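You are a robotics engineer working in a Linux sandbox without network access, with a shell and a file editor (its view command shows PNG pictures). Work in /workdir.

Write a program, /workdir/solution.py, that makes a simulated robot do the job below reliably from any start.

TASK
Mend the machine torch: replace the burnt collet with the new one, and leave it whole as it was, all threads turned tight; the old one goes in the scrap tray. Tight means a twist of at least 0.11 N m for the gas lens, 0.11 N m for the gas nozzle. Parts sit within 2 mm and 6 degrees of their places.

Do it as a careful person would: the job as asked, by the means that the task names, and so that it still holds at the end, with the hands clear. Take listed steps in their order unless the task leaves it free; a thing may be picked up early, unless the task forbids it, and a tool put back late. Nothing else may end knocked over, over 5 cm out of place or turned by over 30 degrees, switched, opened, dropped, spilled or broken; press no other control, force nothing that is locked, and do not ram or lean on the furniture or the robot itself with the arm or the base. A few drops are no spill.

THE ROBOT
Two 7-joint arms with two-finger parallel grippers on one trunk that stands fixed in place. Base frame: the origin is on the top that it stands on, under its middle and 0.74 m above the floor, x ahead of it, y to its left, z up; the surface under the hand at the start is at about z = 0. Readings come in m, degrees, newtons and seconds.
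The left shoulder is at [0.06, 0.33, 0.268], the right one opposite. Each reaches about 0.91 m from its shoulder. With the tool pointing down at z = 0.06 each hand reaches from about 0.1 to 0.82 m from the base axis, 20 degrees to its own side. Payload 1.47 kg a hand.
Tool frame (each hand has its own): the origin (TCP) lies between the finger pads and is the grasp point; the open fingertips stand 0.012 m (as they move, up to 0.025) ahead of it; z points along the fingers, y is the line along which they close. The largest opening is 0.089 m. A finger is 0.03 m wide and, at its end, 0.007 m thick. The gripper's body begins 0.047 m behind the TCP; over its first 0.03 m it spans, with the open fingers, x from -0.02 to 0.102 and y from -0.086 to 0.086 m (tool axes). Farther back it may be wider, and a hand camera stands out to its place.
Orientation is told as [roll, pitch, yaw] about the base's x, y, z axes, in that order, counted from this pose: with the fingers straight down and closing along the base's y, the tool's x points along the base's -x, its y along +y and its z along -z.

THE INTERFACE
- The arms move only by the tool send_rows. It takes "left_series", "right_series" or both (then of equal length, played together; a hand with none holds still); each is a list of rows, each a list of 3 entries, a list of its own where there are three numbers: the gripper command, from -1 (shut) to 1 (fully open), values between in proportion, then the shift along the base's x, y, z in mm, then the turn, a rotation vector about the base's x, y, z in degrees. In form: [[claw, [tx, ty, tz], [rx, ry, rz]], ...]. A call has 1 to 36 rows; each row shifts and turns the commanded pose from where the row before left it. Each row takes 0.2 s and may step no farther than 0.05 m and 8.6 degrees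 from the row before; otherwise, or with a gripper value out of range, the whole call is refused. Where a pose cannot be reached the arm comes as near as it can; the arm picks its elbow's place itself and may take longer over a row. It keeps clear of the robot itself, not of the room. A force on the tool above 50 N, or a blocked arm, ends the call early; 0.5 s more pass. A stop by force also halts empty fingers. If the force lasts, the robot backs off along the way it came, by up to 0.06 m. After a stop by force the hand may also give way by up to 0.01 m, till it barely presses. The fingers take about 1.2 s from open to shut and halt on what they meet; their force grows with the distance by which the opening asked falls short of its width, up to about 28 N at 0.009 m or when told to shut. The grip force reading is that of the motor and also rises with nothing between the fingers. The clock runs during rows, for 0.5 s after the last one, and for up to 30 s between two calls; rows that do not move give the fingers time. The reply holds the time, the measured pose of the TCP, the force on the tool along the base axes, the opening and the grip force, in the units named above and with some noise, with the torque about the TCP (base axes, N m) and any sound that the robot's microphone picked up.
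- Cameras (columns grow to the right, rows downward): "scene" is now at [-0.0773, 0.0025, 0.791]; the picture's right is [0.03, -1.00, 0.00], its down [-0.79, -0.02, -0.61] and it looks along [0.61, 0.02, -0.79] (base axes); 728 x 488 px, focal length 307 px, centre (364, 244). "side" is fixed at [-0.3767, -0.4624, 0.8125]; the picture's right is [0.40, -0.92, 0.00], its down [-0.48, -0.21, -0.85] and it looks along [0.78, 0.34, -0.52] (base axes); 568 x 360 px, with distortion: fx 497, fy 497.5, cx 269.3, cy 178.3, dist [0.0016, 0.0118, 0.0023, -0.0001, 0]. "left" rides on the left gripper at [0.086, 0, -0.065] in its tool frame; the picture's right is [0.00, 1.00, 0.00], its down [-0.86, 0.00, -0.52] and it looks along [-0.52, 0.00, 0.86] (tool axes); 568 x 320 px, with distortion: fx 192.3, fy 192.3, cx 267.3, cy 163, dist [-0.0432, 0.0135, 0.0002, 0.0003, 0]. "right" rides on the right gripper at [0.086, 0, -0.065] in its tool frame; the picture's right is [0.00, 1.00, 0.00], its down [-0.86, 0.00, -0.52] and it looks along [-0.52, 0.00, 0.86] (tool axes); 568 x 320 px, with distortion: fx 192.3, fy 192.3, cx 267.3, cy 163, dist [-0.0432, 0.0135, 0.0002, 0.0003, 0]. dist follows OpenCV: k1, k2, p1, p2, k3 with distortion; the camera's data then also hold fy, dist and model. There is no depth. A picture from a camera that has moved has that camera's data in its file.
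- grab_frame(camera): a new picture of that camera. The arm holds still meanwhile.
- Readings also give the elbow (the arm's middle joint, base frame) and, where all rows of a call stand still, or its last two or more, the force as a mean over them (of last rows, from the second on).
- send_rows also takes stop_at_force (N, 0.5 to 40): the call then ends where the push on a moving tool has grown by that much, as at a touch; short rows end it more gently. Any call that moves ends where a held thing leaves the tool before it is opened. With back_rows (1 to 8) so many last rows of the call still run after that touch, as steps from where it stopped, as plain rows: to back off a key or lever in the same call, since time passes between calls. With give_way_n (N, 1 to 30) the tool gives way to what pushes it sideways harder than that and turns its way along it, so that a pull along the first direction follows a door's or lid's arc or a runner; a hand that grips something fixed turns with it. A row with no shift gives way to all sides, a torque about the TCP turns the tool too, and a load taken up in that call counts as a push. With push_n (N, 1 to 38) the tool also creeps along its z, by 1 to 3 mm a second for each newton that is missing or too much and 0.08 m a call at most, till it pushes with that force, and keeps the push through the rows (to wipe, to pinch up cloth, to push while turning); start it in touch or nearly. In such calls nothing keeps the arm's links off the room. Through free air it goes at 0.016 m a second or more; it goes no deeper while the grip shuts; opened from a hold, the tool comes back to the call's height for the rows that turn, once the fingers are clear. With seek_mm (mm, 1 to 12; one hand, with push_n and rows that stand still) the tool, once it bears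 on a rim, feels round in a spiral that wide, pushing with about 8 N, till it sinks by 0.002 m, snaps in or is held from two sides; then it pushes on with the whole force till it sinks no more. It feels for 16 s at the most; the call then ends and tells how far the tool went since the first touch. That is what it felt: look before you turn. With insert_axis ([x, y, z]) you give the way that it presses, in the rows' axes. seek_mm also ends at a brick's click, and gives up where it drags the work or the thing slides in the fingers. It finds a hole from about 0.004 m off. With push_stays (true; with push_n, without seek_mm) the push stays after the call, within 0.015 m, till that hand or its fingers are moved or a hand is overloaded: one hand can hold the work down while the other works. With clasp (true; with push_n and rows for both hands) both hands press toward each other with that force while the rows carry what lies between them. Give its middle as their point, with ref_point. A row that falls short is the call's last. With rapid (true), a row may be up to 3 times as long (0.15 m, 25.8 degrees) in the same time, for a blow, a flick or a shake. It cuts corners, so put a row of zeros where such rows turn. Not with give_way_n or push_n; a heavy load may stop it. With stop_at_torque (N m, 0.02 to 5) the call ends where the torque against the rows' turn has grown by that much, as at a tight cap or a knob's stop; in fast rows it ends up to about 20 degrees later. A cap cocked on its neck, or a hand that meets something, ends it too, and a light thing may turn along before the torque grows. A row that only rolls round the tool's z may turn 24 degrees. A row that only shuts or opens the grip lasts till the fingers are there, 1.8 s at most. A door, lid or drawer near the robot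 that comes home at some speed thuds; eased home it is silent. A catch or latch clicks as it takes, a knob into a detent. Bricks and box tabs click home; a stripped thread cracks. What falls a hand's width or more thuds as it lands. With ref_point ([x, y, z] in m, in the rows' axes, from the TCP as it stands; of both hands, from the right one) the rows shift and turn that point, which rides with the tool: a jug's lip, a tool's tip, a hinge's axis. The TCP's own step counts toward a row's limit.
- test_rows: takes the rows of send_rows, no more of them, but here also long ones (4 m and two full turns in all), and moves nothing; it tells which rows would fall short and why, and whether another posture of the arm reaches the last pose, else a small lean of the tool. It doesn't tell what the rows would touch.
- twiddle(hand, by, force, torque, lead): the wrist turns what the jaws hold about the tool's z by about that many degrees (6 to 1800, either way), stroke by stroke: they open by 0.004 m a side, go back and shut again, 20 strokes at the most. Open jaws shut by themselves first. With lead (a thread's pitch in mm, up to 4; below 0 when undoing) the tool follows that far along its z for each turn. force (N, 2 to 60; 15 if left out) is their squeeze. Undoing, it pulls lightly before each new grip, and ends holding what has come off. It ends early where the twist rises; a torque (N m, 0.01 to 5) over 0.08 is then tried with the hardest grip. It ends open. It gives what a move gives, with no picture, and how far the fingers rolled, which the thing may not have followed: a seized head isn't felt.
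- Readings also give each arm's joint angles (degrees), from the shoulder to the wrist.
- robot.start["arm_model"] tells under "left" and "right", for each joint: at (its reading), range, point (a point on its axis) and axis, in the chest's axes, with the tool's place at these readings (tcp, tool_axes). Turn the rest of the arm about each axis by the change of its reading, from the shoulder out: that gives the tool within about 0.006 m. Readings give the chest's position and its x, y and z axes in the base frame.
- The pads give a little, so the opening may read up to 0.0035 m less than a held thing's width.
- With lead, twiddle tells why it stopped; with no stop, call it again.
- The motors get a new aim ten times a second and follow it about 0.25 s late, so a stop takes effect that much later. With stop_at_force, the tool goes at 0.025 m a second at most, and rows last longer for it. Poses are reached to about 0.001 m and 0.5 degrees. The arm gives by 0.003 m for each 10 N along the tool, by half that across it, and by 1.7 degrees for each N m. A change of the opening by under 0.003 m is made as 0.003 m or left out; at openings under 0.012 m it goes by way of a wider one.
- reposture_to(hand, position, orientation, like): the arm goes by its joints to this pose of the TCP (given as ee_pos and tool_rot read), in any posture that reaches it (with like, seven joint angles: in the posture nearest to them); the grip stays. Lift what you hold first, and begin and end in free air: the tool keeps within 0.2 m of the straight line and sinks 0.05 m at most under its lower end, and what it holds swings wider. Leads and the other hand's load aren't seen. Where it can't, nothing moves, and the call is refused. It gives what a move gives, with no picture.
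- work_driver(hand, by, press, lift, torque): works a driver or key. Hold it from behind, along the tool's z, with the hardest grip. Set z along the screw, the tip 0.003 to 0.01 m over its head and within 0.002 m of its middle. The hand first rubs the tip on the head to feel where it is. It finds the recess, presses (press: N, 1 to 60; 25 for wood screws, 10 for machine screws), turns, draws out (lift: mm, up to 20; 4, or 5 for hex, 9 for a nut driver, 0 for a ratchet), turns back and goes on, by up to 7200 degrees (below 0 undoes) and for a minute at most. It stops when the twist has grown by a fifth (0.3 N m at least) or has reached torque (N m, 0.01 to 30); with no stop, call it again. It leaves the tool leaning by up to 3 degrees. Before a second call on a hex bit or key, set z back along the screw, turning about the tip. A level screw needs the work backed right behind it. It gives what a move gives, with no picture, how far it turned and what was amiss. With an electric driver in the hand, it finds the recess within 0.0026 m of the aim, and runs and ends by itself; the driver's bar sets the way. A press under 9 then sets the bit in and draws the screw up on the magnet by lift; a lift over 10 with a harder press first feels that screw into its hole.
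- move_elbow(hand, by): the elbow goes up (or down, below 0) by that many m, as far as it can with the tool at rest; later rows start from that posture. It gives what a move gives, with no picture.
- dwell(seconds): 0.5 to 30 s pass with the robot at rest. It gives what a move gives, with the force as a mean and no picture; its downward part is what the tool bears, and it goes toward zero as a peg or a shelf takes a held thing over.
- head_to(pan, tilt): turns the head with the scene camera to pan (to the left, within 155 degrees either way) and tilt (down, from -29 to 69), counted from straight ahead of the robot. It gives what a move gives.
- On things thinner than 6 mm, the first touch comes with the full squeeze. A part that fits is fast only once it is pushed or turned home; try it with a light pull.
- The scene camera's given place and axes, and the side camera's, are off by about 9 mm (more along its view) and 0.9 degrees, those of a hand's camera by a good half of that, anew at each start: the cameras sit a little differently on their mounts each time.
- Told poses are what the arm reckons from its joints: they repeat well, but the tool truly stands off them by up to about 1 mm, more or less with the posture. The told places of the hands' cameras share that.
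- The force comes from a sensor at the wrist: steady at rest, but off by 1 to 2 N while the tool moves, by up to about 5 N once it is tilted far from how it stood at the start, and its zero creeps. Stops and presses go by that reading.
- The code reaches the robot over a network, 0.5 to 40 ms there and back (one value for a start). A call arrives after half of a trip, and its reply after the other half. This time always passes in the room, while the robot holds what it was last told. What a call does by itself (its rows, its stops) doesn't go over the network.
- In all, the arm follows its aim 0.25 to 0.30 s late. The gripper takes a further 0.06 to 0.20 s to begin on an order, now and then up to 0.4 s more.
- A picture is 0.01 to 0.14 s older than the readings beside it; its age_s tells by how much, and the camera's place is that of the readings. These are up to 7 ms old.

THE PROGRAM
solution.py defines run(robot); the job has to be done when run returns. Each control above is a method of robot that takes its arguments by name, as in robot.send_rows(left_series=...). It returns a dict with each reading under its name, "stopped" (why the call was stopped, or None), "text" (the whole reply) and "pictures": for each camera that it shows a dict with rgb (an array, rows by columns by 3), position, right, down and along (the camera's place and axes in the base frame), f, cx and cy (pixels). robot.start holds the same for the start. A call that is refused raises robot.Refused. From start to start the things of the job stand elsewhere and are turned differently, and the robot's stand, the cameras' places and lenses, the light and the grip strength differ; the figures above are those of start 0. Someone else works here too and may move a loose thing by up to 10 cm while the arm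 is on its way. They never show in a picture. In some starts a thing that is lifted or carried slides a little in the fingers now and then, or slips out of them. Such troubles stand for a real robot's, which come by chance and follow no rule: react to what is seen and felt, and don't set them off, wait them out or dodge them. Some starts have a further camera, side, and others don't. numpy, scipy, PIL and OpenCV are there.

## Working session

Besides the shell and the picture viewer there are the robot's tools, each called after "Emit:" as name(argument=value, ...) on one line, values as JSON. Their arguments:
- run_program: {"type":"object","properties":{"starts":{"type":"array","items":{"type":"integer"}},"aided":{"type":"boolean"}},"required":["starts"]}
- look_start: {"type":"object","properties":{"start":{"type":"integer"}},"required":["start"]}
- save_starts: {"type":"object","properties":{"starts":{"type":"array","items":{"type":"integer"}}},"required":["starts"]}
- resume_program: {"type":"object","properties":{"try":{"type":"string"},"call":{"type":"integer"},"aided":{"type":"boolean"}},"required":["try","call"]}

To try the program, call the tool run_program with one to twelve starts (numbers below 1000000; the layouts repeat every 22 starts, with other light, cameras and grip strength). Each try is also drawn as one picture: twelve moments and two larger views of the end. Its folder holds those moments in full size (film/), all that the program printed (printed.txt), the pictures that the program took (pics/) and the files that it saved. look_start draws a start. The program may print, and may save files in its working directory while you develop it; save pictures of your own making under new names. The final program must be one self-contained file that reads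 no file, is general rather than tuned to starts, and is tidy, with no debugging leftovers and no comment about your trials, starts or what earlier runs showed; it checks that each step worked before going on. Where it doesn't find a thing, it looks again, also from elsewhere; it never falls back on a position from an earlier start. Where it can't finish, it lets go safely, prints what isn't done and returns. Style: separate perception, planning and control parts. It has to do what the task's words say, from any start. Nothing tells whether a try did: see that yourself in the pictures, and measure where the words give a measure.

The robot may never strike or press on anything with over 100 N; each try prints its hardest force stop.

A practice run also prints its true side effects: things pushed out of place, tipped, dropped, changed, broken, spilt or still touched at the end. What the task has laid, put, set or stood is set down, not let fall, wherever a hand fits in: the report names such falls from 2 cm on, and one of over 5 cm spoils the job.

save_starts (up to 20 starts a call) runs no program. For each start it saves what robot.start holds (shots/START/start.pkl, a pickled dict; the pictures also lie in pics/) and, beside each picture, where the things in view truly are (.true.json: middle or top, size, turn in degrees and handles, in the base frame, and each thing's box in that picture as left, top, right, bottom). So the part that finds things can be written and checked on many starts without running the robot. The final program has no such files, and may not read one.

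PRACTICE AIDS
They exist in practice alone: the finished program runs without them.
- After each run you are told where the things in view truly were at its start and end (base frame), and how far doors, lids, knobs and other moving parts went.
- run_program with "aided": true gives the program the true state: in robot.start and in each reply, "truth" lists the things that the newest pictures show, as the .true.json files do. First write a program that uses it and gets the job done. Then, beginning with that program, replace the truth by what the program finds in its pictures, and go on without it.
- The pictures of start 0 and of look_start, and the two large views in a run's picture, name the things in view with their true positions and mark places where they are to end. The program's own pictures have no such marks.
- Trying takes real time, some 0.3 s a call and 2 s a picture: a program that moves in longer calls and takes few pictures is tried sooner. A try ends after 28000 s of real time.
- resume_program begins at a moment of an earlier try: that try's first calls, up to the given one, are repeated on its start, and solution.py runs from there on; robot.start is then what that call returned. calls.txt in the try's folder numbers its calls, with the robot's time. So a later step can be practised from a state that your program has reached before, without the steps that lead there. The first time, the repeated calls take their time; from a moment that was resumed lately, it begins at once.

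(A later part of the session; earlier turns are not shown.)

```bash
cd /workdir && cat src/f1_find.py src/f2_fallen.py src/f3_eyes.py
```

```text
def finger_pieces(tool, opening):
    """The fingers and their links, as the hand's own camera sees them."""
    tip = 0.0255 - 0.013 * (opening / 0.0887) ** 2

    def slab(side, half, near, far, *backs):
        return block((-half, half), side * (opening / 2 + np.array([near, far])), tip - np.array(backs))

    return [tool(piece) for side in (-1, 1) for piece in (
        slab(side, 0.0125, 0, 0.007, 0, 0.02), slab(side, 0.0145, 0, 0.0125, 0.019, 0.045),
        np.vstack([slab(side, 0.015, 0.002, 0.014, 0.04), slab(side, 0.02, 0.002, 0.034, 0.075)]))]


def agreement(views, thing, pose, others, slack):
    """The likeness over all the views that show the thing, and the pose that they agree on."""
    scores, weights, poses = zip(*(likeness(view, thing, pose, others, slack) for view in views))
    say = np.multiply(weights, np.power(scores, 4)) / np.square([view.depth(pose.place) for view in views]) + 1e-9
    place = np.average([found.place for found in poses], axis=0, weights=say)
    return float(np.dot(scores, weights) / (np.sum(weights) + 0.02)), Pose(place, pose.axes)


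def find(views, thing, others, near, radius, plausible=None, least=0.55):
    """Where on the bench the thing stands within the radius; None if it isn't seen."""
    rests = [Pose.level(0, 0, 0, yaw) for yaw in range(0, int(thing.symmetry) or 1, 10)]
    size, guesses, settled = np.sqrt(thing.areas.sum()), [], []
    for view in views:
        for pixel, area in view.blobs(thing.colour):
            spot = view.lift(pixel, thing.middle[2])[0]
            due = (size * view.focal[0] / max(view.depth(spot), 0.03)) ** 2
            if apart(spot, near) > radius or not 0.2 < area / due < 4:
                continue
            if any(apart(spot, other) < 0.3 * size for other in settled):
                continue
            for slack in (0.3 * size, 0.1 * size):
                poses = filter(plausible, (rest.shifted((spot - rest(thing.middle)) * (1, 1, 0)) for rest in rests))
                score, _, pose = max((likeness(view, thing, pose, others, slack) for pose in poses),
                                     key=lambda result: result[0] * min(3 * result[1], 1), default=(0, 0, None))
                if score < least - 0.15:
                    break
                spot = pose(thing.middle)
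            else:
                guesses.append(pose)
                settled += [spot] if score > 0.75 else []
    results = [agreement(views, thing, pose, others, 0.008) for pose in guesses]
    score, pose = max(results, key=lambda result: result[0], default=(0.0, None))
    return pose if score > least else None


NEAR, FAR = (3, 1.5, 1.5), (7, 4, 2, 1.5)      # how many pixels away edges are looked for, round by round


def measure(views, thing, pose, frame, spread, others, reaches=NEAR):
    """A thing's pose fitted to its outline, and the share of that found.

    `spread` is how far the given pose may be off: three shifts and three turns along the axes of `frame`.
    """
    spread = np.array(spread, float)

    def pose_from(unknowns):
        change = np.zeros(6)
        change[spread > 0] = unknowns
        nudge = Pose(change[:3], Rotation.from_rotvec(change[3:], degrees=True).as_matrix())
        return frame * nudge * frame.inverse() * pose

    unknowns, share = fit_outline(views, thing, pose_from, spread[spread > 0], others, reaches)
    return pose_from(unknowns), share


def outlined(views, thing, pose, others):
    """The share of its outline that the views show of a thing with this pose."""
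    return measure(views, thing, pose, pose, (0.0005, 0.0005, 0.0005, 0, 0, 0), others)[1]


def locate(views, thing, pose, others):
    """The best of several fits of a thing that rests on its ground near this pose, and its share."""
    spread = (0.005, 0.005, 0, 0, 0, 4.0 if thing.symmetry or not upright(pose) else 0)
    return max((measure(views, thing, start, Pose(start(thing.middle)), spread, others, reaches)
                for start in (pose, agreement(views, thing, pose, others, 0.015)[1]) for reaches in (NEAR, FAR)),
               key=lambda fit: fit[1])


def calibrate(views, thing, pose, others):
    """A hand camera's mount and a thing's pose, from views all round it; also the share of its outline found."""
    def pose_from(unknowns):
        return Pose.level(*pose.place[:2] + unknowns[6:8], 0, pose.yaw + unknowns[8])

    spread = [0.006] * 3 + [0.012] * 3 + [0.01, 0.01, 4.0]
    unknowns, share = fit_outline(views, thing, pose_from, spread, others, (7, 5, *NEAR), lambda values: values[:6])
    return unknowns[:6], pose_from(unknowns), share


def sighting_mount(view, seen, true):
    """The camera's turn that makes a point which it puts at `seen` lie in the direction of `true`."""
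    a, b = view.told.inverse()([seen, true])
    return np.concatenate([np.zeros(3), np.cross(a, b) / np.linalg.norm(a) / np.linalg.norm(b)])


def band_ray(view, expected):
    """The direction in which the held electrode's violet band is seen near this place; None if it isn't."""
    column, row = view.project(expected)[0].astype(int)
    window = (column - 12, row - 24, column + 13, row + 25)
    strength = crop(violet(view.image), window)
    rows, columns = np.indices(strength.shape)
    nearness = np.exp(-((rows - 24) / 24) ** 2 - ((columns - 12) / 6) ** 2)
    peak = np.unravel_index(np.argmax(strength * nearness), strength.shape)
    if strength[peak] * nearness[peak] < 0.04:
        return None
    weights = np.maximum(strength - 0.4 * strength[peak], 0) * (np.hypot(rows - peak[0], columns - peak[1]) < 5)
    return view.rays(np.add(window[:2], [np.average(index, weights=weights) for index in (columns, rows)]))[0]


def onto_ray(view, ray, frame, spread):
    """The likeliest shift, along the frame's axes and with this spread on each, that puts its origin on the ray."""
    start, way = frame.inverse()(view.camera.place) / spread, ray @ frame.axes / spread
    return spread * (start - way * (start @ way) / (way @ way))


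def electrode_in_hand(view, pose, tool, pressed):
    """The held electrode's pose, by its band. When it is pressed, it tips about the fingertips."""
    frame = Pose.level(*pose(BAND), tool.yaw)
    ray = band_ray(view, frame.place)
    if ray is None:
        return pose
    shift, slide = (onto_ray(view, ray, frame, np.array(spread)) for spread in ((4, 3, 1), (1, 8, 12)))
    if angle(ray, -UP) > 60:    # seen from the side, a shift toward the camera doesn't show
        return pose.shifted(frame.axes @ slide)
    if pressed:
        pivot = pose((0, 0, pose.inverse()(tool((0, 0, FINGER_REACH)))[2]))
        return Pose(pivot, swung(frame.place - pivot, frame(shift) - pivot)) * pose.shifted(-pivot)
    return pose.shifted(frame.axes @ (slide if abs(shift[0]) > 0.0018 and slide[2] < 0 else shift))


def part_in_hand(view, part, pose, tool, pressed, others):
    """The pose of any other held part, by its outline."""
    frame = Pose.level(*pose((0, 0, part.pinch)), tool.yaw)
    ahead, _, above = (view.camera.place - pose(part.middle)) @ frame.axes
    slope = ahead / max(above, 0.01)    # the shift that looks like a unit of slide

    def fit(start, shift=0.0, slide=0.0, lean=0.0):
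        fitted, share = measure([view], part, start, frame, (shift, 0.0007, slide, 0, lean, 0), others, (4, 2, 1.5))
        return (fitted, share) if share > 0.35 else (pose, 0.0)

    slid, share = pose, 0.0
    if slope > 0.35:
        slid, share = max((fit(pose.raised(-slide), slide=0.005) for slide in (0, 0.005, 0.010, 0.015)),
                          key=lambda result: result[1] + 4 * (result[0].place[2] - pose.place[2]))
    shift, lean = slope * (pose.place[2] - slid.place[2]), 0.0 if part.thread else 3.0
    shifted, rival = fit(pose.shifted(shift * frame.axes[:, 0]), shift=0.001, lean=lean * pressed)
    if slope < 2 and (shift < 0.0012 or rival > share + 0.15):
        return shifted
    return fit(slid, slide=0.002, lean=lean)[0] if lean else slid


def lookalikes(thing, colour):
    """The pieces of a thing that may pass for this colour."""
    vivid = colour in ("navy", "pink")
    if thing is LEAFLET or (isinstance(thing, Part) and not vivid):
        return thing.shape
    marks = [flat for flats in thing.marks.values() for flat in flats] if colour == "wiry" else []
    return [*thing.painted.get(colour, ()), *(() if vivid else thing.plain), *marks]


def flanks(view, things, window):
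    """Where the view shows the sides of these things and not their tops."""
    pieces = [pose(piece) for thing, pose in things.items() for piece in thing.painted[thing.colour]]
    tops = [piece[piece[:, 2] > piece[:, 2].max() - 0.0005] for piece in pieces]
    return np.max([view.stencil([piece], window) - view.stencil([top], window) for piece, top in zip(pieces, tops)], 0)


def evidence(view, colour, others):
    """For each pixel, from -1 to 1, how much it tells of a thing of this colour that is none of the others."""
    window = (0, 0, *view.image.shape[1::-1])
    alike = [pose(piece) for other, pose in others.items() for piece in lookalikes(other, colour)]
    unsure = np.maximum(view.stencil(view.own + alike, window), flanks(view, others, window) if colour == "wiry" else 0)
    unsure = cv2.dilate(unsure, np.ones((5, 5), np.uint8))
    hidden = view.stencil([piece for other in others.items() for piece in view.showing(*other, window)], window)
    return np.pad(((1 - unsure) * np.maximum(2 * view.mask(colour) - 1, 0.7 * hidden - 1))[1:-1, 1:-1], 1)


def read(view, image, points):
    """The image's values where a two-dimensional array of points falls in the view."""
    pixels = view.project(points.reshape(-1, 3)).reshape(*points.shape[:-1], 2)
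    return sample(image, pixels, cv2.INTER_LINEAR)


def guises(part):
    """The ways in which the part may catch the eye when all of it is in the open, the surest first."""
    return (BARE_ELECTRODE, BARE_WIRE) if part is ELECTRODE else (part,)


def sightings(views, thing, others):
    """The (vote, place) pairs at which the views agree on a patch of the thing's colour, the likeliest first."""
    size, found, spots = np.sqrt(thing.areas.sum()), [], []
    sides = np.ptp(np.vstack(thing.painted[thing.colour]), axis=0)
    ball = 0.3 * min(size, 1.5 * sides.min()) * np.vstack([np.eye(3), -np.eye(3), np.zeros(3)])
    signs = [(view, np.maximum(evidence(view, thing.colour, others), 0)) for view in views]
    for view, sign in signs:
        _, _, stats, middles = cv2.connectedComponentsWithStats((sign > 0.1).astype(np.uint8))
        for pixel, (_, _, width, height, area) in zip(middles[1:], stats[1:]):
            ray = np.vstack([view.lift(pixel, level) for level in np.arange(0.002, 0.15, 0.002)])
            scale = view.focal[0] / max(view.depth(ray[5]), 0.03)
            if 0.1 < area / (size * scale) ** 2 < 4 and np.hypot(width, height) > 0.25 * sides.max() * scale:
                votes = np.mean([read(*other, ray[:, None] + ball).mean(1) for other in signs], axis=0)
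                votes *= 1 - 2 * ray[:, 2]
                found.append((votes.max(), np.average(ray, axis=0, weights=votes.astype(float) ** 8 + 1e-30)))
    for vote, spot in sorted(found, key=lambda entry: -entry[0]):
        if all(np.linalg.norm(spot - other) > 0.015 for _, other in spots):
            spots.append((vote, spot))
    return spots


class Hunt:
    """A random search for the pose, however turned, in which a thing near a spot best covers its colours."""

    def __init__(self, views, thing, spot, others):
        self.views, self.thing, self.spot = views, thing, spot
        self.signs = {colour: [evidence(view, colour, others) for view in views] for colour in thing.skin}
        self.neighbours = [(other, pose.inverse()) for other, pose in others.items()
                           if other.distance(pose.inverse()([spot])) < 0.07]
        self.chance = np.random.default_rng(0)

    def cover(self, middles, turns, doubt=0.0):
        """For each pose: the area in view that covers the right colour less the rest, and all of that area.

        `doubt` is how much the area counts against it of which the pictures tell nothing.
        """
        axes, covered, whole = turns.as_matrix().transpose(0, 2, 1), 0.0, 0.0
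        for colour, (points, normals) in self.thing.skin.items():
            points, normals = middles[:, None] + (points - self.thing.middle) @ axes, normals @ axes
            sunk = np.zeros(points[:, ::8].shape[:2], bool)
            for other, inward in self.neighbours:
                sunk |= other.distance(inward(points[:, ::8].reshape(-1, 3))).reshape(sunk.shape) < -0.0015
            for view, sign in zip(self.views, self.signs[colour]):
                toward = view.camera.place - self.spot
                facing = np.maximum(normals @ toward / np.linalg.norm(toward), 0)
                tells = read(view, sign, points)
                covered += (facing * (tells - doubt * (1 - np.abs(tells)))).sum(1) - 8 * sunk.sum(1)
                whole += facing.sum(1)
        return covered, whole

    def score(self, pose):
        return float(np.divide(*self.cover(pose([self.thing.middle]), Rotation.from_matrix([pose.axes])))[0])

    def best(self, doubt, count=2400):
        """Starts from many poses. Round by round, the better ones found families of poses ever nearer to them."""
        corners, size = np.vstack(self.thing.shape) - self.thing.middle, 1
        middles, turns = np.tile(self.spot, (count, 1)), Rotation.from_quat(self.chance.normal(size=(count, 4)))
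        for stage in range(12):
            middles[:, 2] = np.maximum(middles[:, 2], -(corners @ turns.as_matrix()[:, 2].T).min(0) - 0.001)
            families = self.cover(middles, turns, doubt)[0].reshape(-1, size)
            kept = np.argsort(-families.max(1))[:max(300 >> stage // 2, 12)]
            founders, size = kept * size + families.argmax(1)[kept], count // len(kept)
            parents, reach = np.repeat(founders, size), 0.8 ** stage * np.tile(np.linspace(0, 1, size), len(kept))
            shifts, spins = self.chance.normal(size=(2, len(parents), 3)) * reach[:, None]
            middles, turns = middles[parents] + 0.005 * shifts, Rotation.from_rotvec(0.3 * spins) * turns[parents]
        return Pose(middles[0], turns[0].as_matrix()) * Pose(-self.thing.middle)


def fallen_pose(views, part, guise, spot, world):
    """The pose of a part that has come to rest near this spot, flat or leaning, and a score of up to 1."""
    others = world.without(part)
    hunt, options = Hunt(views, guise, spot, others), []
    spread = (0.002, 0.002, 0.002, 5, 5, 5 if part.symmetry else 0)
    for doubt in (0.0, 0.5, 1.0):
        free = hunt.best(doubt)
        if part is ELECTRODE and free.axes[2, 2] < -0.7:    # it can't stand on its point
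            free = free * Pose((0, 0, part.height), turn("y", 180))
        middle = free(part.middle)
        flat = part.at_rest((*middle[:2], GROUNDS[world.bearer(middle)]), part.levelled(free, part.attitudes))
        if part is ELECTRODE:   # without its band, other things may pass for a leaning wire
            fits = [(flat if guise is BARE_WIRE else free, 0.0), (flat, 0.0)]
        else:
            fits = [measure(views, part, free, Pose(middle, free.axes), spread, others),
                    locate(views, part, flat, others)]
        options += [(hunt.score(pose) + share + favour, pose) for (pose, share), favour in zip(fits, (0, 0.15))]
    pose = max(options, key=lambda option: option[0])[1]
    return pose.raised(max(-part.bottom(pose), 0)), hunt.score(pose)


ORIGINAL_PARTS = (OLD_COLLET, ELECTRODE, LENS, NOZZLE, GUIDE)


class Eyes:
    """Takes the pictures, and keeps the world and the grips in line with them."""

    def __init__(self, robot, world):
        self.robot, self.world, self.mounts = robot, world, {}
        self.overview = None

    def view(self, camera, own=()):
        return View(self.robot.grab_frame(camera=camera)["pictures"][camera], self.mounts.get(camera), own)

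    def hand(self, arm):
        own = finger_pieces(arm.tool, arm.opening)
        return self.view(arm.side, own)

    def scene(self, place):
        tilt = np.degrees(np.arctan2(0.8, np.hypot(*place[:2]) + 0.08))
        self.robot.head_to(pan=heading(place), tilt=float(min(tilt, 68)))
        return self.view("scene")

    def find_torch(self):
        """Looks about with the head till it sees the torch, whose place is then known to a few centimetres."""
        whole = torch_with({part: Pose(part.seat) for part in ORIGINAL_PARTS})
        for bearing in (0, 45, -45, 90, -90):
            torch = Pose(turn("z", bearing) @ (0.5, 0, 0))
            for _ in range(2):
                self.overview = self.scene(torch.place)
                leaflet = find([self.overview], LEAFLET, {}, (0, 0), 1.1)
                torch = find([self.overview], whole, {LEAFLET: leaflet} if leaflet else {}, (0, 0), 1.0, least=0.5)
                if torch is None:
                    break
            else:
                self.world.update({TORCH: torch, **{part: torch * Pose(part.seat) for part in ORIGINAL_PARTS}})
                self.find_loose([self.overview], LEAFLET, torch.place, 0.7)
                return
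        raise Trouble("the torch is nowhere to be seen")

    def calibrate(self, side, views):
        """Finds how this hand's camera sits on its mount, and tells whether that worked."""
        fitted, rough = self.world.fitted(), self.world[TORCH]
        torch, others = torch_with(fitted), self.world.without(TORCH, *fitted)
        pose = rough if self.mounts else find(views, torch, others, rough.place, 0.08, least=0.5)
        if pose is None:
            return False
        mount, pose, share = calibrate(views, torch, pose, others)
        if share < 0.55:
            return False
        if not self.mounts:
            self.mounts["scene"] = sighting_mount(self.overview, rough(torch.middle), pose(torch.middle))
            self.overview.remount(self.mounts["scene"])
        self.mounts[side] = mount
        self.world.move(TORCH, pose)
        return True

    def find_loose(self, views, thing, near, radius, held=None, least=0.55):
        """Looks for a thing that stands on the bench, and tells whether it is found."""
        others = {**self.world.without(thing, *self.world.riders(thing)), **(held or {})}

        def faces_the_work(pose):
            return pose.inverse()(self.world[TORCH].place)[1] < 0

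        pose = find(views, thing, others, near, radius, faces_the_work if thing is LEAFLET else None, least)
        if pose is None:
            return False
        pose = locate(views, thing, pose, others)[0]
        if thing is HOLDER:
            pose = max(pose, pose * Pose.level(0, 0, 0, 180),
                       key=lambda option: agreement(views, thing, option, others, 0.004)[0])
        elif thing in self.world and thing.symmetry == 180 and abs(wrap(pose.yaw - self.world[thing].yaw)) > 90:
            pose = pose * Pose.level(0, 0, 0, 180)
        self.world.move(thing, pose)
        return True

    def leads(self, views, part, centre):
        """The spots round this centre at which a closer look may find the part."""
        spots = [pose(part.middle) for pose in self.world.sockets(part) if apart(pose.place, centre) < 0.08]
        for guise in guises(part):
            spots += [spot for vote, spot in sightings(views, guise, self.world.without(part))
                      if vote > (0.4 if guise is BARE_WIRE else 0.2) and apart(spot, centre) < 0.35][:4]
        return [*spots[:3], np.array([*centre[:2], 0.002]), *spots[3:]]

    def sighted(self, views, part, spot):
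        """Yields the poses in which the part is seen near this spot, in a socket or however it has fallen."""
        others = self.world.without(part)
        poses = [pose for pose in self.world.sockets(part) if apart(pose.place, spot) < 0.03]
        poses += [self.leaning(views)[0] for pose in poses if self.world.socket(pose) is HOLDER]
        score, pose = max(((agreement(views, part, pose, others, 0.002)[0] + outlined(views, part, pose, others), pose)
                           for pose in poses), key=lambda option: option[0], default=(0.0, None))
        if score > 0.68:
            yield pose
        for guise in guises(part):
            radius, least = (0.06, 0.3) if guise is BARE_WIRE else (0.1, 0.15)
            places = [place for vote, place in sightings(views, guise, others)
                      if vote > 0.5 and apart(place, spot) < radius]
            fits = [fallen_pose(views, part, guise, place, self.world) for place in places[:3]]
            for pose, score in sorted(fits, key=lambda fit: -fit[1]):
                if score > least and (part is ELECTRODE or outlined(views, part, pose, others) > 0.33):
                    yield pose

    def find_part(self, views, part, spot, plausible):
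        """Looks for a part near this spot, and tells whether it is found."""
        for pose in filter(plausible, self.sighted(views, part, spot)):
            self.world[part] = pose
            return True
        return False

    def misses(self, view, thing, held=None):
        """Whether the view shows the thing's place with neither its colours nor its outline."""
        others, pose = {**self.world.without(thing), **(held or {})}, self.world[thing]
        if thing is LENS and self.world.socket(pose):   # one view can't tell it from the brass under it
            return False
        thing = thing if upright(pose) else guises(thing)[0]
        score, weight, _ = likeness(view, thing, pose, others, 0.005)
        return weight > 0.15 and score < 0.35 and outlined([view], thing, pose, others) < 0.55

    def track(self, view, held=None):
        """Follows the things on the bench that someone has moved, and tells whether there are any."""
        moved = False
        for thing, pose in self.world.without(TORCH, LEAFLET).items():
            if upright(pose) and pose.place[2] < 0.002 and self.misses(view, thing, held):
                moved |= self.find_loose([view], thing, pose(thing.middle), 0.13, held, 0.65)
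        return moved

    def refine(self, views, thing, held=None):
        """Fits the place of a thing, or of the torch with what is on it, to these close views."""
        pose, parts = self.world[thing], self.world.fitted() if thing is TORCH else {}
        others = {**self.world.without(thing, *parts), **(held or {})}
        if thing is TORCH:
            pose, share = measure(views, torch_with(parts), pose, pose, (0.0015, 0.0015, 0, 0, 0, 0.5), others)
        else:
            pose, share = locate(views, thing, pose, others)
        if share > 0.35:
            self.world.move(thing, pose)
        return share > 0.35

    def leaning(self, views):
        """The pose of the electrode as it leans in the holder's hole, and the share of its outline found."""
        hole = self.world.small_hole()
        return measure(views, ELECTRODE, hole, hole.raised(HOLE_DEPTH / 2), (0.0003, 0.0003, 0, 3, 3, 0),
                       self.world.without(ELECTRODE), FAR)

    def measure_lean(self, views):
        """Notes how the electrode leans in the holder's hole, and tells whether it is there."""
        self.world[ELECTRODE], share = self.leaning(views)
        return share > 0.35

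    def check_grip(self, arm, view, pressed=False):
        """Corrects the grip by the picture. A part that has been `pressed` on something may lean.

        One picture can't tell a slide down from a shift toward the camera,
        so only a change that is too large for a shift counts as a slide.
        """
        pose = arm.tool * arm.grip
        found = (electrode_in_hand(view, pose, arm.tool, pressed) if arm.load is ELECTRODE
                 else part_in_hand(view, arm.load, pose, arm.tool, pressed, self.world))
        arm.grip = arm.tool.inverse() * found
```

```bash
cd /workdir && cat src/g_plan.py
```

```text
# ----------------------------------------------------------------------------
# Planning
# ----------------------------------------------------------------------------

FINGER_REACH = 0.0245    # from the TCP to the tips of nearly shut fingers
FINGER_HALF_WIDTH = 0.013
FINGER_ROOM = 0.020      # how much wider than a part the fingers open round it
TIGHT_ROOM = 0.006       # the same, where other things leave no more
FULL_OPENING = 0.0887
UPPER_ARM, FOREARM, WRIST_BACK, WRIST_ASIDE, ARM_STRETCH = 0.298, 0.351, 0.247, 0.076, 0.632
MOST_SWING = 115.0       # of the hand's camera, from pointing away from the shoulder
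MOST_TILT = 65.0
ROW_TURN = 8.0
LEAST_BEND = 20.0        # of the wrist; a straighter one may flip over


def tool_axes(yaw, tilt=0.0):
    """The fingers point down, tilted toward the camera's side, which lies at `yaw`."""
    return turn("z", yaw) @ turn("y", -tilt) @ np.diag([1.0, -1.0, -1.0])


def tilt_of(tool):
    return float(np.degrees(np.arccos(np.clip(-tool.axes[2, 2], -1, 1))))


def tilt_cost(tilt):
    return (tilt / 12) ** 2 if tilt < MOST_TILT else np.inf


def tips_height(tool):
    return tool((0, 0, FINGER_REACH))[2] - FINGER_HALF_WIDTH * abs(tool.axes[2, 0])


def hovering(tool, height):
    """The pose from which open fingers come down to this one, square to their closing line, with tips this high."""
    way = UP - tool.axes[2, 1] * tool.axes[:, 1]
    return tool.shifted(max(height - tips_height(tool), 0) * way / way[2])


def hand_balls(opening):
    """Balls (x, y, z, radius) that fill out the hand, in the tool's frame."""
    balls = [(0.086, 0, -0.068, 0.024), (0.05, 0, -0.085, 0.015),
             (0, 0, -0.13, 0.048), (0, 0, -0.18, 0.045), (0, 0, -0.24, 0.055)]
    for side in (-1, 1):
        balls += [(x, side * (opening / 2 + 0.004), z, 0.0045)
                  for x in (-0.011, 0, 0.011) for z in (0.019, 0.010, 0.001)]
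        balls += [(x, side * (opening / 2 + 0.007), -0.012, 0.009) for x in (-0.007, 0.007)]
        balls += [(0, side * (opening / 2 + 0.013), -0.030, 0.017), (0, side * (opening / 2 + 0.022), -0.058, 0.020),
                  (0, side * 0.035, -0.068, 0.022), (0, side * 0.02, -0.09, 0.04)]
    return np.array(balls)


def held_balls(part, grip):
    corners = np.vstack([piece[::4] if len(piece) > 8 else piece for piece in part.shape])
    return np.column_stack([grip(corners), np.zeros(len(corners))])


def between(start, end, spin, share):
    """The pose part way along a straight move that turns by `spin` about the vertical."""
    rest = turn("z", -spin) @ end.axes @ start.axes.T
    lean = Rotation.from_rotvec(share * Rotation.from_matrix(rest).as_rotvec()).as_matrix()
    return Pose(start.place + share * (end.place - start.place), turn("z", share * spin) @ lean @ start.axes)


def steps(start, end, spin, length):
    """Poses evenly along a straight move, no more than this length and a row's turn apart; the last is its end."""
    rest = Rotation.from_matrix(turn("z", -spin) @ end.axes @ start.axes.T).magnitude()
    count = max(np.linalg.norm(end.place - start.place) / length, (abs(spin) + np.degrees(rest)) / ROW_TURN, 1)
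    count = int(np.ceil(count))
    return [between(start, end, spin, (k + 1) / count) for k in range(count)]


def waypoints(start, legs, length):
    """The poses of all the steps along these legs (pose, spin), from the start on. Each leg ends with a pause."""
    tools = [start]
    for goal, spin in legs:
        tools += steps(tools[-1], goal, spin, length) + [goal]
    return tools


def rise(world, part, pose):
    """How far a part has to rise from this pose till it is free to move sideways."""
    bearer = world.bearer(pose.place)
    if world.socket(pose) is TORCH:
        return part.seat[2] + part.entry + 0.007 - pose.place[2]
    return max(0.015, bearer.height + 0.008 - part.bottom(pose)) if bearer in (HOLDER, TRAY) else 0.015


def resting(part, spot, attitudes):
    """The poses in which a part rests on a spot with one of these attitudes, whichever way it faces."""
    return [part.at_rest(spot, turn("z", yaw) @ axes) for axes in attitudes
            for yaw in range(0, 360 if part.symmetry or axes[2, 2] < 0.9 else 1, 30)]


def upright_grasps(part, pose, exact):
    """Lists of the tool's poses for taking a standing part, each with a penalty. `exact` ones suit its seat."""
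    for aside in (0,) if exact else (0, -0.009, 0.009):
        for tilt in (0,) if exact and part.thread else (0, 10, 20, 30, 40):
            tips = (0, 0, part.pinch + 0.005 * np.tan(np.radians(tilt)))
            yield 10 * (aside != 0), [pose * Pose(tips, tool_axes(yaw, tilt)) * Pose((aside, 0, -FINGER_REACH))
                                      for yaw in range(0, 360, 180 if part.symmetry else 15)]


def fallen_grasps(part, pose):
    """Lists of the tool's poses for taking a part that is not upright, each with one closing line and a penalty."""
    axes = part.unspun(pose).axes
    lines = [(axes @ turn("z", spin)[:, 1], part.holds, 0) for spin in range(0, 180, 90 if part.symmetry else 30)]
    if not part.symmetry and part is not ELECTRODE:
        lines.append((axes[:, 2], [part.height / 2], 3))
    most_slope = max(0.3, min(abs(line[2]) for line, *_ in lines))
    # Square-ended fingers tend to ride over the electrode, where their corners get hold of it.
    leans = (((0,), 15 * (part is ELECTRODE)), ((-20, 20, -35, 35, -45, 45, -55, 55), 0))
    for bite, shallow in ((0.006, 0), (0.003, 3), (0.0, 6 if part is ELECTRODE else 20)):
        for line, holds, endwise in (entry for entry in lines if abs(entry[0][2]) <= most_slope):
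            down = line[2] * line - UP
            down /= np.linalg.norm(down)
            for (tilts, blunt), (rank, hold) in product(leans, enumerate(holds)):
                attitudes = [np.column_stack([np.cross(across, down), across, down]) @ turn("y", tilt)
                             for across in (line, -line) for tilt in tilts]
                for aside in (0, bite - FINGER_HALF_WIDTH, FINGER_HALF_WIDTH - bite):
                    pad = Pose((aside, 0, FINGER_REACH - bite)).inverse()
                    yield (shallow + endwise + blunt + 50 * line[2] ** 2 + rank + (aside != 0),
                           [Pose(pose((0, 0, hold)), attitude) * pad for attitude in attitudes])


def grip_on(part, pose, tool):
    """The part's pose in the tool's frame once the fingers have shut on it and centred it."""
    grip = tool.inverse() * pose
    return Pose(grip.place * (1, 0, 1) - (0, part.ends(grip.axes[1]).mean(), 0), grip.axes)


def holding(part, grip, berth):
    """The tool's poses that hold a part at this berth. A round part may be spun about its axis."""
    if part.symmetry:
        spins = [0]
    else:
        spins = range(0, 360, 15) if upright(berth) else [heading(-berth.axes[2]) - heading(grip.axes[2])]
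    return [berth * Pose(axes=turn("z", spin)) * grip.inverse() for spin in spins]


@dataclass
class Grasp:
    cost: float = np.inf
    tool: Pose = None
    opening: float = 0.0


@dataclass
class Shove:
    cost: float = np.inf
    tool: Pose = None
    shift: np.ndarray = None


class Planner:
    """Chooses one arm's poses and ways among the things in `world` (thing: pose)."""

    def __init__(self, side, shoulders, world):
        self.side, self.world = side, world
        self.shoulder = shoulders[side]
        self.fixtures = [(HEAD_POST, Pose()), *((ARM_FOOT if other == side else RESTING_ARM, Pose.level(*at[:2]))
                                                for other, at in shoulders.items())]
        self.failed = []    # grasps that have not worked

    def bearing(self, place):
        return heading(place - self.shoulder)

    def swing(self, tool):
        return wrap(tool.yaw - self.bearing(tool.place))

    def wrist(self, tool):
        """Where the forearm ends."""
        along = tool.axes[:, 2]
        back = self.shoulder - tool.place
        inward = back - (back @ along) * along
        return tool.place - WRIST_BACK * along + WRIST_ASIDE * inward / np.linalg.norm(inward)

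    def stretch(self, tool):
        """How far the arm's two long links have to span."""
        return float(np.linalg.norm(self.wrist(tool) - self.shoulder))

    def bend(self, tool):
        """How much more steeply than the forearm the fingers point down, with the elbow up."""
        span, stretch = self.wrist(tool) - self.shoulder, self.stretch(tool)
        cosine = (stretch ** 2 + FOREARM ** 2 - UPPER_ARM ** 2) / (2 * stretch * FOREARM)
        outward = tool.axes[:, 2] @ turn("z", self.bearing(tool.place))[:, 0]
        return np.degrees(np.arctan2(-tool.axes[2, 2], outward) + np.arcsin(span[2] / stretch)
                          - np.arccos(np.clip(cosine, -1, 1)))

    def highest_elbow(self, tool):
        span, stretch = self.wrist(tool) - self.shoulder, self.stretch(tool)
        cosine = (stretch ** 2 + UPPER_ARM ** 2 - FOREARM ** 2) / (2 * stretch * UPPER_ARM)
        return self.shoulder[2] + UPPER_ARM * np.sin(np.arcsin(span[2] / stretch) + np.arccos(np.clip(cosine, -1, 1)))

    def elbow_room(self, tool):
        """How much nearer to the shoulder the wrist may come before the arm is folded up."""
        return apart(tool((0, 0, -WRIST_BACK)), self.shoulder) - 0.19

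    def reaches(self, tool):
        return self.elbow_room(tool) > 0 and self.stretch(tool) <= ARM_STRETCH and self.bend(tool) > LEAST_BEND

    def gaps(self, tools, balls, things):
        """For each pose, the room that the hand and forearm leave to each of the things, fixtures and bench."""
        centres = []
        for tool in tools:
            wrist = self.wrist(tool)
            forearm = wrist + np.outer((0, 0.14, 0.28, 0.42), self.shoulder + 0.2 * UP - wrist)
            centres.append(np.vstack([tool(balls[:, :3]), forearm]))
        centres, radii = np.vstack(centres), np.concatenate([balls[:, 3], np.full(4, 0.06)])
        things = [*things.items(), *self.fixtures, (BENCH, Pose())]
        return np.column_stack([(thing.distance(pose.inverse()(centres)).reshape(len(tools), -1) - radii).min(1)
                                - 0.01 * (thing is LEAFLET) for thing, pose in things])

    def costs(self, tools, opening, things, lift=0.0):
        """How awkward each pose is among these things, with room to rise from it; infinite if it can't be taken."""
        costs = np.full(len(tools), np.inf)
        fit = [k for k, tool in enumerate(tools) if tilt_of(tool) < MOST_TILT and abs(self.swing(tool)) <= MOST_SWING
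               and self.reaches(tool) and self.reaches(tool.raised(lift))]
        if fit:
            gaps = self.gaps([tools[k].raised(h) for k in fit for h in (0, lift)], hand_balls(opening), things)
            for k, gap in zip(fit, gaps.reshape(len(fit), 2, -1).min(1)):
                if gap.min() > 0.002:
                    costs[k] = (4 * (np.maximum(1 - gap[:-1] / 0.035, 0) ** 2).sum() + tilt_cost(tilt_of(tools[k]))
                                + 0.5 * (self.swing(tools[k]) / MOST_SWING) ** 2
                                + max(self.stretch(tools[k]) - 0.60, 0) / 0.04)
        return costs

    def allows(self, tool, opening):
        return bool(np.isfinite(self.costs([tool], opening, self.world)[0]))

    def open_above(self, tool, opening, things):
        """Whether the hand can come down to this pose without meeting anything that overhangs."""
        column = [hovering(tool, height) for height in (0.03, 0.045, 0.06, 0.075, 0.09)]
        return self.gaps(column, hand_balls(opening), things).min() > 0.001

    def obstacles(self, part, pose):
        """The things to keep clear of, when the hand has to come close to a part with this pose."""
        socket = self.world.socket(pose)
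        return self.world.without(part, *([socket, *self.world.riders(socket)] if socket else []))

    def placing(self, part, grip, berths):
        """The least cost of holding the part at one of these berths, and the tool's pose for it."""
        tools = [tool for berth in berths for tool in holding(part, grip, berth)]
        costs = self.costs([tool.raised(0.003) for tool in tools], part.span(grip.axes[1]) + FINGER_ROOM,
                           self.obstacles(part, berths[0]), rise(self.world, part, berths[0]))
        return float(costs.min()), tools[int(np.argmin(costs))]

    def grasp(self, part, pose, berths, most=np.inf):
        """The best grasp, at less than the `most` cost, for taking the part from this pose to one of these berths."""
        if upright(pose):
            exact = TORCH in (self.world.socket(pose), self.world.socket(berths[0]))
            options, things = list(upright_grasps(part, pose, exact)), self.obstacles(part, pose)
        else:
            options, things = list(fallen_grasps(part, pose)), {**self.world, part: pose}
        stands, best = all(map(upright, berths)), Grasp(most)
        for room, cramped in ((FINGER_ROOM, 0), (TIGHT_ROOM, 20)):
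            for penalty, tools in options:
                opening, penalty = part.span(tools[0].axes[:, 1] @ pose.axes) + room, penalty + cramped
                tools = [tool for tool in tools if penalty + tilt_cost(tilt_of(tool))
                         + (tilt_cost(angle(tool.axes[:, 2], -pose.axes[:, 2])) if stands else 0) < best.cost]
                costs = self.costs(tools, opening, things, rise(self.world, part, pose)) + penalty
                for cost, tool in sorted(zip(costs, tools), key=lambda option: option[0]):
                    cost += 10 * sum(np.linalg.norm(tool.place - other.place) < 0.005
                                     and np.trace(tool.axes.T @ other.axes) > 2.97 for other in self.failed)
                    if cost < best.cost and self.open_above(tool, opening, things):
                        cost += self.placing(part, grip_on(part, pose, tool), berths)[0]
                        best = Grasp(cost, tool, opening) if cost < best.cost else best
        return best if best.tool else Grasp()

    def within_reach(self, tool):
        """This pose, drawn in toward the shoulder as far as it has to be."""
        inward = turn("z", self.bearing(tool.place)) @ (-0.005, 0, 0)
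        while self.stretch(tool) > ARM_STRETCH and apart(tool.place, self.shoulder) > 0.3:
            tool = tool.shifted(inward)
        return tool

    def route(self, start, goal, spin, height, ahead):
        """Legs (pose, spin) up to a height, across and down. It turns with little tilt, so far `ahead` of the robot."""
        first, last = (self.within_reach(end.raised(max(height - end.place[2], 0))) for end in (start, goal))
        if not ahead and (max(tilt_of(start), tilt_of(goal)) < 12 or abs(spin) < 20):
            return [(first, 0.0), (last, spin), (goal, 0.0)]
        second, third = (self.within_reach(Pose((max(end.place[0], ahead), *end.place[1:]), tool_axes(end.yaw)))
                         for end in (first, last))
        return [(first, 0.0), (second, 0.0), (third, spin), (last, 0.0), (goal, 0.0)]

    def ways(self, start, goal, swing, balls, things):
        """Yields the routes that keep the hand clear, the lowest first, and then the least tight of the others.

        `swing` is the camera's present swing, with the full turns that the wrist has made.
        """
        def rooms(tools):
            return np.column_stack([self.gaps(tools, balls, things), [self.elbow_room(tool) for tool in tools]])

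        spin = wrap(self.bearing(goal.place) - self.bearing(start.place)) + self.swing(goal) - swing
        wanted, tight = np.minimum(rooms([start, goal]).min(0) - 0.003, 0.025), []
        for ahead, height in product((0.0, 0.3), np.arange(min(start.place[2], goal.place[2]), 0.46, 0.03)):
            legs = self.route(start, goal, spin, height, ahead)
            lack = (wanted - rooms(waypoints(start, legs, 0.012))).max()
            if lack <= 0:
                yield legs
            else:
                tight.append((lack, legs))
        yield from (legs for _, legs in sorted(tight, key=lambda option: option[0])[:3])

    def viewpoints(self, spot, height, opening):
        """Poses, at least this high over a spot, from which the hand's camera looks at it from up to three sides."""
        poses = []
        for swing in (-95, 0, 95):
            axes = tool_axes(self.bearing(spot) + swing)
            wanted = [Pose(spot + z * UP + axes[:, 0] * (0.6 * z - 0.047), axes) for z in np.arange(height, 0.3, 0.03)]
            tools = [self.within_reach(tool) for tool in wanted]
            costs, gaps = self.costs(tools, opening, self.world), self.gaps(tools, hand_balls(opening), self.world)
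            poses += [tool for tool, aim, cost, gap in zip(tools, wanted, costs, gaps.min(1))
                      if cost < 6 and gap > 0.018 and apart(tool.place, aim.place) < height][:1]
        return poses

    def rest_pose(self):
        """Out to its own side, clear of the work and of the scene camera's view."""
        bearing = 65.0 * np.sign(self.shoulder[1])
        place = self.shoulder + turn("z", bearing) @ (0.33, 0, 0.15)
        return Pose(place, tool_axes(bearing - 90.0 * np.sign(bearing)))

    def openness(self, part, spots, roomy):
        """How well the hand gets at the part on each of these spots of the bench; if `roomy`, a tilted hand."""
        wanted, stretch = (0.14, 0.52) if roomy else (0.09, 0.59)
        room = np.min([thing.distance(pose.inverse()(spots + height * UP)) - girth
                       for thing, pose in [*self.world.items(), *self.fixtures] if thing is not part
                       for height, girth in ((0.005, 0.0), (0.12, 0.04))], axis=0)
        return [min(gap, wanted) - 0.1 * apart(spot, self.world[TORCH].place)
                - 2 * max(self.stretch(Pose(spot + 0.15 * UP, tool_axes(0))) - stretch, 0)
                - max(0.28 - apart(spot, self.shoulder), 0) - max(0.2 - apart(spot, (0, 0)), 0)
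                for spot, gap in zip(spots, room)]

    def free_spot(self, part, roomy=False):
        """An open place near the torch for the part."""
        spots = self.world[TORCH](list(product(np.linspace(-0.4, 0.4, 41), np.linspace(-0.22, 0.22, 23), [0])))
        return spots[int(np.argmax(self.openness(part, spots, roomy)))]

    def shove(self, part, pose):
        """The best push with shut fingers for bringing a loose part into the open."""
        others, best = self.world.without(part), Shove()
        points, middle = pose(part.skin[part.colour][0]), pose(part.middle) * (1, 1, 0)
        shifts = [turn("z", bearing) @ (length, 0, 0) for bearing in range(0, 360, 15) for length in (0.03, 0.06)]
        before, *after = self.openness(part, middle + np.array([np.zeros(3), *shifts]), False)
        for loss, shift in sorted(zip(300 * np.subtract(before, after), shifts), key=lambda option: option[0]):
            gaps = [min(thing.distance(at.inverse()(points + share * shift)).min() for thing, at in others.items())
                    for share in np.linspace(0, 1, 6)]
            if min(gaps) < min(gaps[0], 0) - 0.002:
                continue
            frame = Pose.level(*middle[:2], part.bottom(pose) + 0.002, heading(shift))
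            ahead, across, _ = frame.inverse()(points).T
            for back, aside in product((0.010, 0.018, 0.030), np.linspace(across.min(), across.max(), 5)):
                cost = loss + 200 * abs(aside)
                if cost < min(best.cost, 10):
                    toe = frame((ahead[np.abs(across - aside) < 0.01].min() - back, aside, 0))
                    stroke = shift + back * frame.axes[:, 0]
                    awkward, tool = self.sweeping(part, toe, stroke)
                    best = min(best, Shove(cost + 0.3 * awkward, tool, stroke), key=lambda option: option.cost)
        return best

    def sweeping(self, part, toe, stroke):
        """The least cost of sweeping the fingers' lowest edge from this point onto the part, and the tool's pose."""
        attitudes = [tool_axes(yaw, tilt) for yaw in range(0, 360, 20) for tilt in (0, -20, 20, -35, 35, -50, 50)]
        tools = [Pose(toe, axes) * Pose((FINGER_HALF_WIDTH * np.sign(axes[2, 0]), 0, -FINGER_REACH))
                 for axes in attitudes]
        costs = self.costs(tools, 0.0, self.world, 0.03)
        for share in (1.0, 0.3, 0.65):
            fit = np.flatnonzero(np.isfinite(costs))
            later = self.costs([tools[k].shifted(share * stroke) for k in fit], 0.0, self.world.without(part))
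            costs[fit] = np.maximum(costs[fit], later)
        return next(((cost, tool) for cost, tool in sorted(zip(costs, tools), key=lambda option: option[0])
                     if np.isinf(cost) or self.open_above(tool, 0.0, self.world)), (np.inf, None))


def best_grasp(planners, part, pose, berths, most=np.inf):
    """The planner whose arm suits best for this move, and its grasp. The first planner is preferred."""
    first, best = planners[0], planners[0].grasp(part, pose, berths, most)
    other = planners[1].grasp(part, pose, berths, min(best.cost, most) - 3)
    return (planners[1], replace(other, cost=other.cost + 3)) if other.tool else (first, best)


def stopover(planners, part, pose, berths):
    """A pose on the bench from which the part is more easily taken to these berths; None if there is no need."""
    least, stop = best_grasp(planners, part, pose, berths)[1].cost, None
    if least < 45 or (part is ELECTRODE and upright(pose)):
        return None
    spots = {tuple(planner.free_spot(part, roomy=not upright(pose))) for planner in planners}
    attitudes = [np.eye(3)] if upright(pose) else [part.levelled(pose, [side]) for side in part.sides]
    attitudes = sorted(attitudes, key=lambda axes: -axes[2] @ pose.axes[2])[:2]
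    for option in (option for spot in spots for option in resting(part, spot, attitudes)):
        cost = 5 + best_grasp(planners, part, option, berths, least - 5)[1].cost
        if cost < least:
            cost += best_grasp(planners, part, pose, [option], least - cost)[1].cost
            least, stop = (cost, option) if cost < least else (least, stop)
    if np.isinf(least):     # it may take more stages: first into the open as it is, then off its head
        for spot in spots:
            far, headlong = apart(spot, pose.place) > 0.05, pose.axes[2, 2] < -0.9
            for option in resting(part, spot, [part.levelled(pose, part.attitudes)] if far else attitudes * int(headlong)):
                cost = best_grasp(planners, part, pose, [option], least)[1].cost
                least, stop = (cost, option) if cost < least else (least, stop)
    return stop
```

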